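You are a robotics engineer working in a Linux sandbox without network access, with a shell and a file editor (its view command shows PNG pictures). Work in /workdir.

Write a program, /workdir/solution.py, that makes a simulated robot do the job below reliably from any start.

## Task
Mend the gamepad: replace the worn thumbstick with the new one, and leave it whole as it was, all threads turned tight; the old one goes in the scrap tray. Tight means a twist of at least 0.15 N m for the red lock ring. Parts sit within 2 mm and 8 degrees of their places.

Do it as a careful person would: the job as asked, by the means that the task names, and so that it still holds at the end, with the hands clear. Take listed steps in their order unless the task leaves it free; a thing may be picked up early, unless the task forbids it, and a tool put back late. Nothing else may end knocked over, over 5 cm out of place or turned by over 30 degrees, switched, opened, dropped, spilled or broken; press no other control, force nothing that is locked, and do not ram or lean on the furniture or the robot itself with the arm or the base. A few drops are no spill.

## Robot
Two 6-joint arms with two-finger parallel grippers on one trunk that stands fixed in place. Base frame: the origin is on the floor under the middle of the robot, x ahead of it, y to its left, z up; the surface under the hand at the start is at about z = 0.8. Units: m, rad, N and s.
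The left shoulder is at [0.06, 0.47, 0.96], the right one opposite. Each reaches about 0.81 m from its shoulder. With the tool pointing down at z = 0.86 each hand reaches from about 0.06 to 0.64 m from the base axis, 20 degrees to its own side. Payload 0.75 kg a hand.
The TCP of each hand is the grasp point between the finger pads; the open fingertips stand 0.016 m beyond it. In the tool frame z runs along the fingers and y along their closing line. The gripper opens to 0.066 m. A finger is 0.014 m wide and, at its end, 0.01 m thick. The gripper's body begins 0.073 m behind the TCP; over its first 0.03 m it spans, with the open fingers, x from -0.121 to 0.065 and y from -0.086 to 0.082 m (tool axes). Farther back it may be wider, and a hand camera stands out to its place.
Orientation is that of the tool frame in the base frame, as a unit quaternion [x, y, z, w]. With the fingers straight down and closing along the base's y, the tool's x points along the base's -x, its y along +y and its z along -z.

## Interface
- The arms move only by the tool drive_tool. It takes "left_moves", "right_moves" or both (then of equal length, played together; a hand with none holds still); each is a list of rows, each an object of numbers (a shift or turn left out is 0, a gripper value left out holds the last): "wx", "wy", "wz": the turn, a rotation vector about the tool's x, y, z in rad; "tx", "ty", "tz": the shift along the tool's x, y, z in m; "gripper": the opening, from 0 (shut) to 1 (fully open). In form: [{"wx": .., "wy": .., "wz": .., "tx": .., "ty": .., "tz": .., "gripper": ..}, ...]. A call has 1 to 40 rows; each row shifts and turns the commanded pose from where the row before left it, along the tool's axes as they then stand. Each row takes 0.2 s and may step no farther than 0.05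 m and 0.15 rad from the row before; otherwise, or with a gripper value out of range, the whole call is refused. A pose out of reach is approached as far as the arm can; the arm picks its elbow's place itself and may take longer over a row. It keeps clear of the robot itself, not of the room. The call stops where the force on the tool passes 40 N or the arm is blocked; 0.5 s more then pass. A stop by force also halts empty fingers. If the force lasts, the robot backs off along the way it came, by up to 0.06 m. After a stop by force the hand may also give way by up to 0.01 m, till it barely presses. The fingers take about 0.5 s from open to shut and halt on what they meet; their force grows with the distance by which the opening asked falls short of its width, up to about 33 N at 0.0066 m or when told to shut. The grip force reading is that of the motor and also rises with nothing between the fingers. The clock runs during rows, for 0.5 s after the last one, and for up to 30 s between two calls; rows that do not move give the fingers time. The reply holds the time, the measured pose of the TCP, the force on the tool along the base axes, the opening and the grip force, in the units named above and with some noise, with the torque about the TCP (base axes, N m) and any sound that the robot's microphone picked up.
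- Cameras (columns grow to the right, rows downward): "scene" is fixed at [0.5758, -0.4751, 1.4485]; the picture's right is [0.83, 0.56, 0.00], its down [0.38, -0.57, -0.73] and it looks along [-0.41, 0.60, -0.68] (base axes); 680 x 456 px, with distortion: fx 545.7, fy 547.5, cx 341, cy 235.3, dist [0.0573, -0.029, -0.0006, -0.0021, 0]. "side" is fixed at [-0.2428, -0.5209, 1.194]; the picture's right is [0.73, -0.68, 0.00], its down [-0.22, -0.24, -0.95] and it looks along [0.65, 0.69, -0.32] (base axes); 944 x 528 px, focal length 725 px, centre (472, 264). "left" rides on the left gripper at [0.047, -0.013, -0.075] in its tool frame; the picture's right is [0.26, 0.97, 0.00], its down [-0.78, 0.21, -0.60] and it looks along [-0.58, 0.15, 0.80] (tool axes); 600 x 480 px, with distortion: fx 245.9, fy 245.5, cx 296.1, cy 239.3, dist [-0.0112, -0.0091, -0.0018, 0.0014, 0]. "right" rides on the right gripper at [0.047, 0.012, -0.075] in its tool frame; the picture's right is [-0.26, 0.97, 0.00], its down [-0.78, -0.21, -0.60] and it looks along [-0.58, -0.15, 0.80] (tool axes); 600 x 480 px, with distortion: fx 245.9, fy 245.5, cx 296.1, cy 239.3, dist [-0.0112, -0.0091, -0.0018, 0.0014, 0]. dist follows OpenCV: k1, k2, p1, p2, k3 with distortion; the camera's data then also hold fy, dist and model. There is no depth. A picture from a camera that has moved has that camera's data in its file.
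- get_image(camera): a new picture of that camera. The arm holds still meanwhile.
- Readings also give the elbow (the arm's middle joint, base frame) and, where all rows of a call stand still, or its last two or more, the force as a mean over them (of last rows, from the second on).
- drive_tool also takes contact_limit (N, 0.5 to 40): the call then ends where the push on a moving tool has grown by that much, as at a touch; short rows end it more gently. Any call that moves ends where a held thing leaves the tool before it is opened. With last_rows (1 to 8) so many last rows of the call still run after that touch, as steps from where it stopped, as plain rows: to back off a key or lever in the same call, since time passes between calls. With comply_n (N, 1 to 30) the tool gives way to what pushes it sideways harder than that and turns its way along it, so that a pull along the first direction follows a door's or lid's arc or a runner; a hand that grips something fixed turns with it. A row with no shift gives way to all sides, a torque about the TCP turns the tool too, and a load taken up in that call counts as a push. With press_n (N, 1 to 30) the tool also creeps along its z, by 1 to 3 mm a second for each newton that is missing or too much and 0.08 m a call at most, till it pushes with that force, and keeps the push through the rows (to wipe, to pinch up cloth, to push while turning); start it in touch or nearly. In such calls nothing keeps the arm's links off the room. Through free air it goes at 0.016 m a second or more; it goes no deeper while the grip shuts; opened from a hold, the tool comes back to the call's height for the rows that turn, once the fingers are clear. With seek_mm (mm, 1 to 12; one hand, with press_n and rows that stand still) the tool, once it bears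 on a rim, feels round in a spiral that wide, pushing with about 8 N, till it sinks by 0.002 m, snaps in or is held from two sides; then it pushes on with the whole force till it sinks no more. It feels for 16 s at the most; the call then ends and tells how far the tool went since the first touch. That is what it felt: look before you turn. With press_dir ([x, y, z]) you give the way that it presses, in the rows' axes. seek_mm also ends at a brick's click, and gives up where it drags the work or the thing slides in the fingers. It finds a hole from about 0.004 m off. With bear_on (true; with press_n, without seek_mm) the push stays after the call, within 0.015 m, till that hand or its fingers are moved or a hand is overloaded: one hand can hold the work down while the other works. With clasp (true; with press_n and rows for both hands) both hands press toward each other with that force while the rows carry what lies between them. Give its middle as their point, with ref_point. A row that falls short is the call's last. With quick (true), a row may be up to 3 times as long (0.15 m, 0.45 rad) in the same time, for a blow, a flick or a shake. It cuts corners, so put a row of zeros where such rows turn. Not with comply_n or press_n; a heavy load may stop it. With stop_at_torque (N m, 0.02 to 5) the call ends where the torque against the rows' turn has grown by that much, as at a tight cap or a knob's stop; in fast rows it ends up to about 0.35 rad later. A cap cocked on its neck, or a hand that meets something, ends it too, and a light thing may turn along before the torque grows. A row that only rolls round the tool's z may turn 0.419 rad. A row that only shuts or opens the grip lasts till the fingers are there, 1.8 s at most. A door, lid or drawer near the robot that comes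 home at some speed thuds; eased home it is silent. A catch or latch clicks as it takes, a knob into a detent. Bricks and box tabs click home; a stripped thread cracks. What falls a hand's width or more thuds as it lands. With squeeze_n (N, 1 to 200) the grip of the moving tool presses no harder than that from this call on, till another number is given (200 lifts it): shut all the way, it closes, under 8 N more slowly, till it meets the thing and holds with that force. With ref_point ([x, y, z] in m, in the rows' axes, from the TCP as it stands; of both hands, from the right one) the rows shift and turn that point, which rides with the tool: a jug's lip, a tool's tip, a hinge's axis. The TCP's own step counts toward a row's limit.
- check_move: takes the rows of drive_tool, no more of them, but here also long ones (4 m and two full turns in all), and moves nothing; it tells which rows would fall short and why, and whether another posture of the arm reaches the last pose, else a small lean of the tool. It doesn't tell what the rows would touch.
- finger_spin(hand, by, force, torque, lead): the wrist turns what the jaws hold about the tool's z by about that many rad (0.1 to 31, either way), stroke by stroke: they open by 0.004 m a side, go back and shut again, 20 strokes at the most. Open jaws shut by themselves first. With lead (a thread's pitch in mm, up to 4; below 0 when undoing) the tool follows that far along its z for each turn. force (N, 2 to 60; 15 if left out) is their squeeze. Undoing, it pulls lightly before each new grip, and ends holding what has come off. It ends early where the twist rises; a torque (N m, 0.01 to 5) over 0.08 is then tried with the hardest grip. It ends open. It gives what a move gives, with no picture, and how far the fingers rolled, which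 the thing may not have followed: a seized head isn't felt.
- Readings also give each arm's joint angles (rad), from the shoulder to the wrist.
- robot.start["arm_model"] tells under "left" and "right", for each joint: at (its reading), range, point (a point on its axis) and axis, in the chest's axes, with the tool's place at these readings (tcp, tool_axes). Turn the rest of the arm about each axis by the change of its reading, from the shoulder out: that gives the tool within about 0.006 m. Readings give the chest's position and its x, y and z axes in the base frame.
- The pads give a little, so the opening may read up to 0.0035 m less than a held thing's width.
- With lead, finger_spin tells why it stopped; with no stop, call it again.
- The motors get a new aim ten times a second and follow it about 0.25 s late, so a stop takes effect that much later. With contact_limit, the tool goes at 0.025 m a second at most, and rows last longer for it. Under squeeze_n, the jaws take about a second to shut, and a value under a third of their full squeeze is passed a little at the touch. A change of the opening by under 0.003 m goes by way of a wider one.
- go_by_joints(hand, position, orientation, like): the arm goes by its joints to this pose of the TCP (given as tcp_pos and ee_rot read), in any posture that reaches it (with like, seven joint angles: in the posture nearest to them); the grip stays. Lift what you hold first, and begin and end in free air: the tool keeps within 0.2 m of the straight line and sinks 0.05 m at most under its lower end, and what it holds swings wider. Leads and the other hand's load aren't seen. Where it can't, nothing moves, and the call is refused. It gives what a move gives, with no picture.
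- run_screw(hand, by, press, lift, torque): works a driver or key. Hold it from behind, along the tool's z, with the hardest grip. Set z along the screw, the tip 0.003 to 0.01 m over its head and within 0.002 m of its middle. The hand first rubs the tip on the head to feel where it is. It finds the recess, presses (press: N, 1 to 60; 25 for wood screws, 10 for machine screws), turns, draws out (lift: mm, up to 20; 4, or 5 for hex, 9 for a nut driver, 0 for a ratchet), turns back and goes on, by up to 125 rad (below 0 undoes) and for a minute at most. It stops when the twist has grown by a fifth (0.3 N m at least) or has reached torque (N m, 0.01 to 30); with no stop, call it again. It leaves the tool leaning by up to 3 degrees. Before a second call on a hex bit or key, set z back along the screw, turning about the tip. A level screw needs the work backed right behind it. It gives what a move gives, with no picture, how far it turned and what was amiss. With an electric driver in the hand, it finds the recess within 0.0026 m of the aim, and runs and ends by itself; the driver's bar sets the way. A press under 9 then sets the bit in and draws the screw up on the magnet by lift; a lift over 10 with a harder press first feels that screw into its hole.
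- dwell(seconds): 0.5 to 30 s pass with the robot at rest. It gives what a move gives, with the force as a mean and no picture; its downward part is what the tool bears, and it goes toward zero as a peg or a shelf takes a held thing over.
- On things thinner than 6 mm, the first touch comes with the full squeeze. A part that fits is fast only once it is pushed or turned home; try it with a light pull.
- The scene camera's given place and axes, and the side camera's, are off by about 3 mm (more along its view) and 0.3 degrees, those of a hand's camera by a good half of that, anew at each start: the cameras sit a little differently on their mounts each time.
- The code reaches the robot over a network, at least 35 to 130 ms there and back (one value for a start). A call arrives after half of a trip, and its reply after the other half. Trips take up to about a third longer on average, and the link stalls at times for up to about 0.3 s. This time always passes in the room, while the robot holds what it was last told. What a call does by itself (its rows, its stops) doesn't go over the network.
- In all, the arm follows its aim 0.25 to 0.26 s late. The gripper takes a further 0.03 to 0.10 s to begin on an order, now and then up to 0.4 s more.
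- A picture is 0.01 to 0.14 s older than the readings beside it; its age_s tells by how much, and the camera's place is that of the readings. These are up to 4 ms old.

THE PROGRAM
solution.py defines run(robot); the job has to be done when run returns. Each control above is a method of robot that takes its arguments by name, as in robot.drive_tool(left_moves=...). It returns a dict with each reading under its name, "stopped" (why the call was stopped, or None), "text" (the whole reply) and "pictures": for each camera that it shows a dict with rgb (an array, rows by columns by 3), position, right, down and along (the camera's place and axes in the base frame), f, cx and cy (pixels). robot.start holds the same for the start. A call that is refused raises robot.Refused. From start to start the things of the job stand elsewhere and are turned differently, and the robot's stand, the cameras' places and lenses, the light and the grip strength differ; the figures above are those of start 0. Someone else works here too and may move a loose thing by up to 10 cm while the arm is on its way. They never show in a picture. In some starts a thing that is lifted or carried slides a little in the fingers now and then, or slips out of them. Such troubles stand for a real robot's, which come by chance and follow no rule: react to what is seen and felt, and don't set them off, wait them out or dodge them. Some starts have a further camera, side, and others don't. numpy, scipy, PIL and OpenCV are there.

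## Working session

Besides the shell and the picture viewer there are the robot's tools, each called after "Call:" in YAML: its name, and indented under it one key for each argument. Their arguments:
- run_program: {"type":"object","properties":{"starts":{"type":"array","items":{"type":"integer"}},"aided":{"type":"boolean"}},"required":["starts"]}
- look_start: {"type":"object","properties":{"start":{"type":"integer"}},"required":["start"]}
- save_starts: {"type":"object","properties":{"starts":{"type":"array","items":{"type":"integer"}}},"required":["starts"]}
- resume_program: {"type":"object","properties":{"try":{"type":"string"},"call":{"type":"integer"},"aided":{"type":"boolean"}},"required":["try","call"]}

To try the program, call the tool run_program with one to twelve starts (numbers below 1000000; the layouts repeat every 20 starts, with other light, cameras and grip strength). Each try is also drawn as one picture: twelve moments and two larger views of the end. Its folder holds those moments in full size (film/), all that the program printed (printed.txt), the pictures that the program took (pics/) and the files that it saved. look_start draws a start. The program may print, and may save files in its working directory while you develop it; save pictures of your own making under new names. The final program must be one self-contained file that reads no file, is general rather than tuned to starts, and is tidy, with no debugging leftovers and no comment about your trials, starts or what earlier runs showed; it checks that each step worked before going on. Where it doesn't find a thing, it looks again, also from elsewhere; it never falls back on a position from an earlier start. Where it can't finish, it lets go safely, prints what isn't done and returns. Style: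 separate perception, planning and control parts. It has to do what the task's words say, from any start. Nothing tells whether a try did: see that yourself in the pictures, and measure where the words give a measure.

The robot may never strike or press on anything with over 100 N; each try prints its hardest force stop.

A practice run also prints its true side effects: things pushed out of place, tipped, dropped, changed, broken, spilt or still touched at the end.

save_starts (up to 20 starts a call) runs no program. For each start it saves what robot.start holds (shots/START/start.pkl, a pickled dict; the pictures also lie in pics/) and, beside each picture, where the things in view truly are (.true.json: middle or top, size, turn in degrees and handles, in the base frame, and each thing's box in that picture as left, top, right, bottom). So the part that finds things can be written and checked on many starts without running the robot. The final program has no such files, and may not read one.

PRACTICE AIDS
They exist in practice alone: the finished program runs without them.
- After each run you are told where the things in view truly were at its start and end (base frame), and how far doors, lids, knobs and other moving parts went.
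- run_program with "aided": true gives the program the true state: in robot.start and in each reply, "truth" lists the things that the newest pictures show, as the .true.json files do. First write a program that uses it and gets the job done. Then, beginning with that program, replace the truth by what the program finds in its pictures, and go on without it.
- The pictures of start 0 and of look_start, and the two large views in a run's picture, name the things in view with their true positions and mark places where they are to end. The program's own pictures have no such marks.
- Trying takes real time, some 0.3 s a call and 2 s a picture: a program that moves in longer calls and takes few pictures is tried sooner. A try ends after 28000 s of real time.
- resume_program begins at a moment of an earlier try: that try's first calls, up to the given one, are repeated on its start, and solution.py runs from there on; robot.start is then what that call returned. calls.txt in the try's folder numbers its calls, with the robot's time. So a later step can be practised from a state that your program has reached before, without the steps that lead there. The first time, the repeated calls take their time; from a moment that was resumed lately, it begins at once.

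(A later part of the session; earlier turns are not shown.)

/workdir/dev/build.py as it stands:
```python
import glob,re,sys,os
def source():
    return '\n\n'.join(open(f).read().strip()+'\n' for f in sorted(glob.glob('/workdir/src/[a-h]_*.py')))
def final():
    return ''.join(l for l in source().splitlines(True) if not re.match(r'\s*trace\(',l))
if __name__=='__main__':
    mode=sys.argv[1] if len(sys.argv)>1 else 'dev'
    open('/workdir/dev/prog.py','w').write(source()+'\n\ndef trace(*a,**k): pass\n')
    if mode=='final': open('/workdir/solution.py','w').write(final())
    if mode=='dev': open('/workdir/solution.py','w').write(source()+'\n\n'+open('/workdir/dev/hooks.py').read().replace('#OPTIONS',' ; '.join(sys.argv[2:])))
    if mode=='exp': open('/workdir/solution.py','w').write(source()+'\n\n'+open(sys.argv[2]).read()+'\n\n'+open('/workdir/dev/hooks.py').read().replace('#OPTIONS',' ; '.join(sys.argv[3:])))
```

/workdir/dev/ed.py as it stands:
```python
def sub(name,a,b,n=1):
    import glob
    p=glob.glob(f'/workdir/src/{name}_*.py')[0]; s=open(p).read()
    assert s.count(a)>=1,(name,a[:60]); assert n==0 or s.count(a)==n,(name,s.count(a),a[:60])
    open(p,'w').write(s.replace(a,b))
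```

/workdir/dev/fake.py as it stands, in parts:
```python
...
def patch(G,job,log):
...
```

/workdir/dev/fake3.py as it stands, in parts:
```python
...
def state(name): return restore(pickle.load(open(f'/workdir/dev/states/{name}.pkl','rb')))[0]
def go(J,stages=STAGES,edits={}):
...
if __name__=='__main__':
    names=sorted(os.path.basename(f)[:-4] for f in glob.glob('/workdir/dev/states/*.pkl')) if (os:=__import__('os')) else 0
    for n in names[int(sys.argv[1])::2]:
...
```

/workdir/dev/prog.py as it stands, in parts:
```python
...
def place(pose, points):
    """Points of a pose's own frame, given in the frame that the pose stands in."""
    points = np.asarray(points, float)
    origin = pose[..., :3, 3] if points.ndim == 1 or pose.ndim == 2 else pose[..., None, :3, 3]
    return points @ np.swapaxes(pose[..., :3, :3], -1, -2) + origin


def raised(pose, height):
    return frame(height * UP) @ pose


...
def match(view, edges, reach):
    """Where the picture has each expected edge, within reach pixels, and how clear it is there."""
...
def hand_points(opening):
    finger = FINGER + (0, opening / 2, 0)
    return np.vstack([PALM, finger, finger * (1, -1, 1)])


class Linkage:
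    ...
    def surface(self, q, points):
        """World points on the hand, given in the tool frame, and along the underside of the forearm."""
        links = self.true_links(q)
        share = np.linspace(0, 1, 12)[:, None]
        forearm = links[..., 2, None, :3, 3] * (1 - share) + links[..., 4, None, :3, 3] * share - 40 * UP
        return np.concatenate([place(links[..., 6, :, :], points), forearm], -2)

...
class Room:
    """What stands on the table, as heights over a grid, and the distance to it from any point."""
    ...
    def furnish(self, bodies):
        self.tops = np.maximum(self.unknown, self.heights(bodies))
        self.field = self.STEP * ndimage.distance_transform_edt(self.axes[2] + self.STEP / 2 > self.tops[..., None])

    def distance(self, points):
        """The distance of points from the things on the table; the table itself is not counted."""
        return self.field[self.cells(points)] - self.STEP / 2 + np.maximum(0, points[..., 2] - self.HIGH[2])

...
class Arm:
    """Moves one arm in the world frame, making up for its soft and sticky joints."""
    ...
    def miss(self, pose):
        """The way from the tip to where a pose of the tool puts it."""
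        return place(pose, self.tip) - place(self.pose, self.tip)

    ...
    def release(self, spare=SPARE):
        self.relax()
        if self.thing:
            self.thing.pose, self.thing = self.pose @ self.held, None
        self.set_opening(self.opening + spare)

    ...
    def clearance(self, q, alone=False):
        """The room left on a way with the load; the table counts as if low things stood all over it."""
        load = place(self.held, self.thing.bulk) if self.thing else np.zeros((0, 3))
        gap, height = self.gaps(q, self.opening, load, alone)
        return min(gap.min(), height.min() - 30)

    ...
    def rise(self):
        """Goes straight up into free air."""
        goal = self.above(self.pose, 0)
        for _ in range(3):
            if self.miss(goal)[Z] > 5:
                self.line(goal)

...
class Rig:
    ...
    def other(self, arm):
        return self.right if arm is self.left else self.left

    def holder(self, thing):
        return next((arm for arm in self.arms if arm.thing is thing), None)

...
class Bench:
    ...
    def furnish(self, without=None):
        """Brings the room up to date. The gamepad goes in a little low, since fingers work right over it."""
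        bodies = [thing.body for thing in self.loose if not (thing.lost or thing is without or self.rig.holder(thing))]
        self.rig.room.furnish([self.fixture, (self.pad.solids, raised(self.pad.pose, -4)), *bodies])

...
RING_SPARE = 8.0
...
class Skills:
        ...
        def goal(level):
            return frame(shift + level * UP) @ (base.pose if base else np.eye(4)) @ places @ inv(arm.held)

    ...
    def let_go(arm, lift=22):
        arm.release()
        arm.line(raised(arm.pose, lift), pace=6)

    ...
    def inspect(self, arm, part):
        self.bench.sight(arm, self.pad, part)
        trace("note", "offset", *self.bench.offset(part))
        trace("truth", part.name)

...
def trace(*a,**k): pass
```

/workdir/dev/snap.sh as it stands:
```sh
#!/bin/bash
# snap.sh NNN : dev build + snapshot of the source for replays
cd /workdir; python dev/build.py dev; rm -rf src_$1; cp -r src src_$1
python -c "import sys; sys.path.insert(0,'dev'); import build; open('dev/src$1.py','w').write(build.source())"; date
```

```bash
cd /workdir/dev; python - <<'E'
from ed import sub
sub('g','''        A part that lifts the gamepad has caught there already, so it is not raised any further.
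''','''        A part that stays under the gate and lifts the gamepad has caught there, so it is not raised any further.
''')
sub('g','''            if (self.pad.pose - pad_at_rest)[Z, 3] > 3:
''','''            if arm.miss(goal(gate))[Z] > 1 and (self.pad.pose - pad_at_rest)[Z, 3] > 1:
''')
E
python build.py lib; sed -n 34,80p fake.py
```

```text
def patch(G,job,log):
    def follow(s,path,force=None,**o):
        path=np.array(path); load=G.place(s.held,s.thing.points) if s.thing and len(path)>6 and not o and abs(path[-1]-s.q)[:5].max()>.2 else np.zeros((0,3))
        gap,h=s.gaps(path,s.opening,load); bad=np.isinf(s.linkage.strain(s.linkage.pose(path))).any()
        if gap.min()<-2.5 or h.min()<0 or bad: log.append(f'   {s.side[0]} gap {gap.min():.0f} h {h.min():.0f} bad {bad} in {sys._getframe(2).f_code.co_name}/{sys._getframe(1).f_code.co_name}')
        s.q=path[-1].copy()
        if o: s.n=getattr(s,'n',0)+1
        if o and s.n>=9: raise G.Stopped('torque')
    G.Arm.follow=follow; G.Arm.get_in_step=lambda s: None
    G.Arm.set_opening=lambda s,w: setattr(s,'opening',min(w,66.3))
    def grip(s,t,w): s.opening=s.width=w; s.thing=t; s.held=np.linalg.inv(s.pose)@t.pose
    G.Arm.grip=grip; G.Bench.tray_is_filled=lambda s: s.approach(s.nearest(s.tray.pose[:3,3]),s.tray.pose[:3,3],180,80,130) or True
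    G.Arm.wring=lambda s,w: 1
    st=G.Arm.steer
    def steer(s,pose,way=-1,by_shoulder=False):
        if s.thing:
            low=G.place(pose@s.held,s.thing.points)[:,2].min()
            if low<0: pose=G.raised(pose,-low)
        s.line(pose); return True
    G.Arm.steer=steer
    def sight(s,arm,*th):
        if arm.thing: arm.thing.pose=arm.pose@arm.held
    G.Bench.sight=sight
    ph=G.Skills.push_home
    def push(s,part,*a): ph(s,part,*a); part.pose=s.pad.pose@part.seat; s.k=getattr(s,'k',0)+1; part.pose=G.raised(part.pose,7*(s.k==1)); s.rig.heard+='snap'*(s.k>1); return 7*(s.k==1)
    G.Skills.push_home=push
if __name__=='__main__':
    np.set_printoptions(precision=0,suppress=True)
    for i in map(int,sys.argv[1:]):
        g=load(); log=[]; t0=time.process_time()
        def tr(kind,*a):
            if kind=='note' and a[0]=='plan': log.append(f'  plan {a[1]} {a[2]} {a[3]:.1f} lean {G.lean_of(a[4])*57.3:.0f}/{G.lean_of(a[5])*57.3:.0f} to {a[5][:3,3]}')
            if kind=='note' and a[0]=='hold': log.append(f'  hold {a[1]} lean {G.lean_of(a[2])*57.3:.0f} z {a[2][:3,2]*100} x {a[2][:3,0]*100} at {a[2][:3,3]}')
        g['trace']=tr
        G,job=setup(g,i); patch(G,job,log)
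        try:
            for s in ('remove_cover','remove_ring','scrap_worn_stick','plug_in_new_stick','screw_ring_tight','press_cover_on'):
                try: getattr(job,s)()
                except G.Awkward as e: log.append(f'  AWK {s} {e}'); getattr(job,s)()
        except G.Trouble as e:
            import traceback; log.append(f'  FAIL {s}: {e} '+'/'.join(f.name for f in traceback.extract_tb(e.__traceback__)[2:]))
        print('layout',i,f'cpu {time.process_time()-t0:.0f}'); 
        seen=set()
        for l in log:
            k=(l[:5],l.split(' in ')[-1])
            if k not in seen: print(l)
            seen.add(k)
```

```bash
cd /workdir; cat > dev/fake5.py <<'E'
"""dry run with dense, exact clearance checks on every long move"""
import sys,os; sys.path.insert(0,'/workdir/dev')
from fake3 import *
def dense(thing):
    pts=[]
    for s in thing.solids:
        p=s.points[::max(1,len(s.points)//40)]; c=s.points.mean(0)
        pts+=[p]+[np.c_[c[:2]+(p[:,:2]-c[:2])*k,p[:,2]] for k in (.7,.35)]
    return np.vstack(pts)
def check(J):
    out=[]; fake.patch(prog,J,[]) if not hasattr(prog,'patched') else 0; prog.patched=[]
    base=getattr(prog,'base_follow',None) or prog.Arm.follow; prog.base_follow=base
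    b=J.bench; room=Room(); room.unknown=J.rig.room.unknown; key=[None]
    def follow(s,path,force=None,**o):
        fr=sys._getframe(1); names=[]
        while fr and len(names)<3: names.append(fr.f_code.co_name); fr=fr.f_back
        path=np.array(path)
        if names[0]=='travel':
            bodies=[b.fixture,b.pad.body]+[t.body for t in b.loose if not(t.lost or J.rig.holder(t))]
            k=str([p.round(1).tolist() for _,p in bodies])+str(len(b.pad.solids))
            if k!=key[0]: room.furnish(bodies); key[0]=k
            P=np.vstack([s.q,path]); Q=np.vstack([np.linspace(a,c,6,endpoint=False) for a,c in zip(P,P[1:])]+[P[-1:]])
            res=[]
            for what,pts in (('hand',hand_points(s.opening)),)+((('load',place(s.held,dense(s.thing))),) if s.thing else ()):
                W=s.linkage.surface(Q,pts)
                if what=='load': W=W[:,:len(pts)]
                d=np.minimum(room.distance(W),W[...,2]); i=np.unravel_index(d.argmin(),d.shape)
                if d.min()<10: res.append(f'{what}{d.min():.0f}@{i[0]/(len(Q)-1):.1f}{W[i].round().astype(int).tolist()}')
            oth=J.rig.other(s); T=cKDTree(oth.linkage.surface(oth.q,hand_points(oth.opening))); d=T.query(s.linkage.surface(Q[::2],hand_points(s.opening)),distance_upper_bound=30)[0].min()
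            if d<14: res.append(f'other{d:.0f}')
            if res: out.append(f'{names[1]}/{names[2]} {s.side[0]} {s.thing.name[:4] if s.thing else "-"} '+' '.join(res))
        base(s,path,force,**o)
    prog.Arm.follow=follow
    go(J); return out
names=sorted(os.path.basename(f)[:-4] for f in glob.glob('/workdir/dev/states/*.pkl'))
for n in names[int(sys.argv[1])::2]:
    for l in check(state(n)): print(n,l,flush=True)
E
(OMP_NUM_THREADS=1 timeout 570 python dev/fake5.py 0 > /tmp/o0 2>&1 &  OMP_NUM_THREADS=1 timeout 570 python dev/fake5.py 1 >/tmp/o1 2>&1; wait); sort -k2 /tmp/o0 /tmp/o1 | cut -c1-150 | head -70; cat /tmp/o0 /tmp/o1 | wc -l
```

```text
159 park/push_home r - hand8@0.0[-16, 22, 64]
201 park/push_home r - hand9@0.0[-16, 24, 67]
206 park/push_home r - hand9@0.0[-16, 28, 67]
211 push_home/push l - hand4@0.6[9, 17, 60]
151 push_home/push l - hand4@0.6[9, 17, 61]
206 put/set_aside l cove load8@0.2[8, 34, 64]
155 put/set_aside l cove load8@0.3[10, 31, 64]
208 put/set_aside l cove load8@0.3[10, 31, 64]
162 put/set_aside l cove load8@0.3[12, 27, 64]
201 put/set_aside l cove load8@0.3[12, 27, 64]
202 put/set_aside l cove load8@0.3[12, 27, 64]
154 put/set_aside l cove load8@0.3[12, 29, 64]
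200 put/set_aside l cove load9@0.3[11, 34, 64]
201 put/set_aside l lock hand10@0.3[11, 35, 64] load8@0.1[-7, 28, 64]
143 put/set_aside l lock hand9@0.3[-7, 39, 64] load7@0.3[-2, 39, 61]
203 put/set_aside l lock hand9@0.3[-7, 39, 64] load7@0.3[-2, 39, 61]
147 put/set_aside l lock load8@0.1[-5, 21, 64]
207 put/set_aside l lock load8@0.1[-5, 21, 64]
159 put/set_aside l lock load8@0.1[-6, 21, 64]
151 put/set_aside l lock load8@0.1[-6, 33, 64]
211 put/set_aside l lock load8@0.1[-6, 33, 64]
156 put/set_aside l lock load8@0.1[2, 22, 64]
205 put/set_aside l lock load8@0.1[4, 22, 64]
209 put/set_aside l lock load8@0.1[5, 20, 64]
169 put/set_aside l lock load8@0.1[5, 22, 64]
155 put/set_aside l lock load8@0.2[-10, 26, 64]
206 put/set_aside l lock load8@0.2[-6, 28, 64]
162 put/set_aside l lock load8@0.2[-7, 23, 64]
202 put/set_aside l lock load8@0.2[-7, 23, 64]
208 put/set_aside l lock load8@0.2[-7, 23, 64]
200 put/set_aside l lock load8@0.2[-9, 28, 64]
170 put/set_aside l lock load8@0.2[12, 21, 64]
210 put/set_aside l lock load8@0.2[12, 21, 64]
154 put/set_in l cove hand8@0.7[13, 25, 64] load6@0.7[12, 29, 61]
155 put/set_in l cove load5@0.7[10, 31, 61]
208 put/set_in l cove load5@0.7[10, 31, 61]
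162 put/set_in l cove load5@0.7[12, 27, 61]
202 put/set_in l cove load5@0.7[12, 27, 61]
144 put/set_in l cove load7@0.5[3, 40, 61]
204 put/set_in l cove load8@0.5[4, 34, 62]
200 put/set_in l cove load8@0.8[5, 32, 63]
159 put/set_in l cove load8@0.8[5, 32, 64]
143 put/set_in l cove load8@0.8[6, 28, 63]
203 put/set_in l cove load8@0.8[6, 28, 64]
206 put/set_in l cove load8@0.8[6, 32, 63]
169 put/set_in l cove load8@0.8[7, 28, 63]
201 put/set_in l cove load8@0.8[8, 26, 63]
147 put/set_in l cove load8@0.8[8, 32, 64]
207 put/set_in l cove load8@0.8[8, 32, 64]
208 put/set_in l lock load8@0.7[-6, 34, 64]
155 put/set_in l lock load8@0.8[-2, 34, 64]
162 put/set_in l lock load8@0.8[-6, 33, 64]
202 put/set_in l lock load8@0.8[-6, 33, 64]
209 put/set_in l lock load8@0.8[10, 36, 64]
143 put/set_in l lock load8@0.8[6, 33, 63]
156 put/set_in l lock load8@0.8[9, 35, 64]
147 put/set_in l lock load9@0.7[7, 38, 64]
207 put/set_in l lock load9@0.7[7, 38, 64]
159 put/set_in l lock load9@0.7[7, 40, 64]
201 put/set_in l lock load9@0.8[12, 34, 64]
205 put/set_in l lock load9@0.8[7, 39, 64]
145 take_hold/fetch l - hand10@0.3[-12, 18, 64]
205 take_hold/fetch l - hand10@0.3[-12, 18, 64]
154 take_hold/fetch l - hand8@0.3[-1, 17, 63]
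170 take_hold/fetch l - hand8@0.3[-10, 22, 64]
210 take_hold/fetch l - hand8@0.3[-10, 22, 64]
156 take_hold/fetch l - hand8@0.3[-10, 23, 64]
169 take_hold/fetch l - hand8@0.3[-4, 16, 64]
209 take_hold/fetch l - hand8@0.3[-4, 16, 64]
202 take_hold/grip_ring l - hand10@0.7[12, 17, 64]
79
```

```bash
cd /workdir/dev; python - <<'E'
from ed import sub
sub('e','''raised(pose, height))) > 14:''','''raised(pose, height))) > 18:''')
sub('e','''        share = np.linspace(0, 1, count + 1)[1:, None]
''','''        share = np.linspace(0, 1, 3 * count + 1)[1:, None]      # the way is checked in three places for each row
''')
sub('e','''            routes.append((self.clearance(path), path))
''','''            routes.append((self.clearance(path), path[2::3]))
''')
sub('e','''            if self.miss(goal)[Z] > 5:''','''            if self.miss(goal)[Z] > 4:''')
E
python build.py lib; cd ..; (OMP_NUM_THREADS=1 timeout 570 python dev/fake5.py 0 > /tmp/o0 2>&1 &  OMP_NUM_THREADS=1 timeout 570 python dev/fake5.py 1 >/tmp/o1 2>&1; wait); sort -k2 /tmp/o0 /tmp/o1 | cut -c1-150 | head -40; cat /tmp/o0 /tmp/o1 | wc -l
```

```text
159 park/push_home r - hand8@0.0[-16, 22, 64]
201 park/push_home r - hand9@0.0[-16, 24, 67]
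206 park/push_home r - hand9@0.0[-16, 28, 67]
211 push_home/push l - hand4@0.6[9, 17, 60]
151 push_home/push l - hand4@0.6[9, 17, 61]
5
```

```bash
cd /workdir/dev; python - <<'E'
from ed import sub
sub('g','''        self.let_go(arm, 28)
        self.inspect(arm, part)
''','''        self.let_go(arm, 28)
        self.inspect(arm, part)
        self.bench.furnish()
''')
sub('h','''                arm.release(RING_SPARE)
            arm.rise()
''','''                arm.release(RING_SPARE)
                self.bench.furnish()
            arm.rise()
''')
E
python build.py lib; cd ..; (OMP_NUM_THREADS=1 timeout 570 python dev/fake5.py 0 > /tmp/o0 2>&1 &  OMP_NUM_THREADS=1 timeout 570 python dev/fake5.py 1 >/tmp/o1 2>&1; wait); sort -k2 /tmp/o0 /tmp/o1 | cut -c1-150 | head -40; cat /tmp/o0 /tmp/o1 | wc -l
```

```text
0
```

```bash
cd /workdir; python - <<'E'
import glob,re,numpy as np
for f in sorted(glob.glob('runs/04[4-8]_start*/trace.txt')):
    if '048_start277' in f: continue
    st=None; out=[]
    for l in open(f):
        m=re.match(r'\d+ ===== (\w+)',l)
        if m: st=m.group(1)
        m=re.match(r'(\d+) +([lr]) \[(.*?)\] h\S+ l\S+ err \[(.*?)\] (push\S+)? F \[(.*?)\] op(\S+)',l)
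        if m:
            F=np.array(m.group(6).split(),float); e=np.array(m.group(4).split(),float); push=m.group(5) and float(m.group(5)[4:])
            if (push is None and (abs(F[2])>9 or np.hypot(*F[:2])>17 or 8.5<np.linalg.norm(e)<40)) or (push is not None and abs(push)<4 and (abs(F[2])>14 or np.hypot(*F[:2])>19)):
                out.append(f'{m.group(1)}:{st[:9]}:{m.group(2)} z{float(m.group(3).split()[2]):.0f} e{e.round().astype(int).tolist()} F{F.round().astype(int).tolist()} p{push}'.replace(', ',','))
    if out: print(f.split('/')[1],' | '.join(out[:4]),len(out))
E
```

```text
044_start220 434:plug_in_n:l z56 e[1,-1,5] F[3,-2,15] p-2.0 | 435:plug_in_n:l z56 e[1,-2,6] F[1,-1,15] p-3.0 | 565:screw_rin:l z51 e[0,-2,5] F[2,-4,15] p-3.0 3
044_start221 350:plug_in_n:l z53 e[-1,-2,4] F[2,-3,15] p-3.0 1
044_start222 214:remove_ri:l z18 e[1,-2,3] F[-1,2,16] p-2.0 | 215:remove_ri:l z18 e[2,-2,4] F[-1,3,18] p-3.0 | 325:plug_in_n:r z40 e[-1,-2,-11] F[15,11,-3] pNone | 374:plug_in_n:l z51 e[-1,-3,8] F[4,-3,16] p-3.0 4
044_start223 190:remove_ri:l z17 e[2,0,5] F[0,1,15] p-3.0 | 232:scrap_wor:l z62 e[-1,1,-6] F[4,-3,-14] p1.0 2
044_start224 109:remove_co:l z19 e[2,-1,5] F[4,-2,15] p-3.0 | 307:scrap_wor:r z47 e[1,4,6] F[1,0,17] p-3.0 2
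044_start225 212:remove_ri:l z16 e[2,-1,5] F[3,-1,16] p-3.0 | 330:plug_in_n:l z56 e[2,-2,6] F[4,-5,15] p-3.0 2
044_start226 57:remove_co:l z60 e[0,0,-1] F[10,-17,-2] p0.0 1
044_start227 197:remove_ri:l z17 e[1,0,3] F[-4,3,14] p-1.0 | 198:remove_ri:l z17 e[1,-1,3] F[-2,4,17] p-2.0 | 199:remove_ri:l z17 e[2,-1,4] F[-2,2,18] p-3.0 | 215:scrap_wor:l z48 e[3,-2,5] F[-5,4,16] p-2.0 5
044_start228 215:remove_ri:l z17 e[1,-2,4] F[-1,2,16] p-2.0 | 216:remove_ri:l z17 e[1,-2,4] F[-1,1,16] p-3.0 | 303:plug_in_n:l z28 e[1,1,-10] F[4,-9,-2] pNone | 304:plug_in_n:l z29 e[0,2,-9] F[0,-1,-3] pNone 5
044_start230 80:remove_co:l z21 e[2,-2,4] F[-2,2,16] p-3.0 | 221:scrap_wor:l z47 e[1,-2,5] F[-1,6,14] p-2.0 | 222:scrap_wor:l z47 e[2,-3,7] F[-1,3,16] p-3.0 | 555:screw_rin:l z51 e[1,-1,2] F[4,-6,15] p-2.0 8
044_start231 117:remove_co:l z21 e[2,-1,5] F[2,-1,16] p-3.0 | 243:remove_ri:l z16 e[1,-1,5] F[6,-3,15] p-2.0 | 308:scrap_wor:r z80 e[0,-2,-9] F[4,4,-3] pNone 3
045_start232 88:remove_co:l z20 e[2,-1,7] F[6,-6,16] p-3.0 | 417:screw_rin:l z52 e[1,-1,5] F[2,-3,14] p-3.0 2
045_start233 220:remove_ri:l z18 e[2,-2,6] F[2,-2,14] p-3.0 1
045_start234 270:scrap_wor:r z69 e[-1,0,-8] F[2,3,-2] pNone 1
045_start235 217:remove_ri:l z18 e[2,-2,4] F[3,-4,14] p-3.0 1
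045_start236 87:remove_co:l z24 e[2,-1,5] F[2,0,16] p-3.0 | 317:plug_in_n:l z27 e[3,0,5] F[1,1,14] p-3.0 2
045_start239 89:remove_co:l z20 e[3,-1,7] F[5,-5,15] p-3.0 | 235:scrap_wor:l z48 e[3,-3,6] F[-2,4,17] p-3.0 | 362:plug_in_n:l z30 e[3,-1,4] F[-1,1,14] p-2.0 3
045_start240 241:scrap_wor:l z47 e[2,-3,7] F[-3,3,15] p-3.0 1
045_start241 203:remove_ri:l z18 e[2,-1,4] F[2,0,15] p-2.0 | 301:scrap_wor:r z44 e[1,3,5] F[1,0,15] p-2.0 | 368:plug_in_n:r z76 e[0,3,8] F[1,-1,16] p-2.0 | 369:plug_in_n:r z76 e[0,4,10] F[0,-5,16] p-3.0 8
045_start242 223:remove_ri:l z16 e[2,-2,4] F[2,0,17] p-3.0 | 252:scrap_wor:r z76 e[-1,-2,-9] F[-1,-2,-2] pNone 2
045_start243 72:remove_co:r z50 e[0,-2,-8] F[1,4,-2] pNone 1
047_start256 89:remove_co:l z21 e[2,-1,4] F[-3,2,15] p-2.0 | 90:remove_co:l z21 e[2,-1,5] F[0,0,17] p-3.0 | 213:remove_ri:l z17 e[3,-1,6] F[5,-1,15] p-3.0 | 251:scrap_wor:r z57 e[1,-3,-9] F[2,3,-1] pNone 4
047_start257 99:remove_co:l z21 e[2,-1,7] F[6,-5,14] p-3.0 1
047_start258 90:remove_co:l z21 e[2,-2,5] F[-1,1,14] p-3.0 1
047_start259 224:scrap_wor:l z48 e[2,-2,5] F[0,4,14] p-2.0 | 336:plug_in_n:l z27 e[2,-3,6] F[0,-1,14] p-3.0 2
047_start260 99:remove_co:l z20 e[1,-2,7] F[1,-1,14] p-3.0 | 227:remove_ri:l z16 e[1,-2,4] F[0,0,17] p-3.0 | 274:scrap_wor:r z83 e[0,2,11] F[1,1,2] pNone | 407:plug_in_n:l z58 e[2,-2,6] F[4,-2,15] p-3.0 4
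047_start261 292:scrap_wor:r z87 e[0,-3,-10] F[-1,0,-2] pNone | 306:scrap_wor:r z45 e[0,2,3] F[-2,0,14] p-2.0 | 307:scrap_wor:r z45 e[0,3,4] F[-3,0,15] p-3.0 3
047_start262 213:remove_ri:l z18 e[2,-2,4] F[1,-1,14] p-3.0 | 232:scrap_wor:l z49 e[2,-3,6] F[-4,6,16] p-3.0 2
047_start263 98:remove_co:l z33 e[-2,1,-10] F[11,-6,-3] pNone | 229:remove_ri:l z18 e[2,-1,5] F[-6,1,16] p-3.0 2
047_start265 92:remove_co:l z20 e[2,-2,5] F[-1,1,15] p-3.0 1
047_start266 266:scrap_wor:r z76 e[0,-1,-8] F[-2,-2,-3] pNone 1
048_start257 220:remove_ri:l z16 e[1,-1,5] F[1,0,18] p-3.0 1
048_start267 89:remove_co:l z21 e[3,-1,6] F[5,-4,15] p-3.0 | 227:scrap_wor:l z48 e[2,-2,6] F[-2,4,14] p-3.0 2
048_start270 223:remove_ri:l z18 e[2,-2,7] F[6,-6,15] p-3.0 1
048_start271 218:remove_ri:l z17 e[2,-1,7] F[2,-1,15] p-3.0 1
048_start272 227:remove_ri:l z20 e[2,-2,5] F[0,-1,15] p-3.0 1
048_start273 76:remove_co:l z21 e[1,-3,5] F[-1,0,14] p-3.0 1
048_start274 62:remove_co:r z64 e[-2,-1,-9] F[-1,-1,-2] pNone | 264:scrap_wor:r z64 e[0,-2,-12] F[0,2,-3] pNone 2
048_start275 93:remove_co:l z22 e[3,-1,6] F[5,-4,14] p-3.0 | 226:scrap_wor:l z48 e[3,-2,5] F[-2,3,16] p-2.0 2
048_start276 223:remove_ri:l z17 e[3,0,5] F[3,-1,15] p-3.0 | 285:scrap_wor:l z83 e[0,1,-10] F[2,-2,-2] pNone 2
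```

```bash
cd /workdir; python dev/lint.py 120; dev/snap.sh 049
```

```text
2104 lines; over 120: 0 over 130: 0
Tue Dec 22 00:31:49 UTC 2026
```

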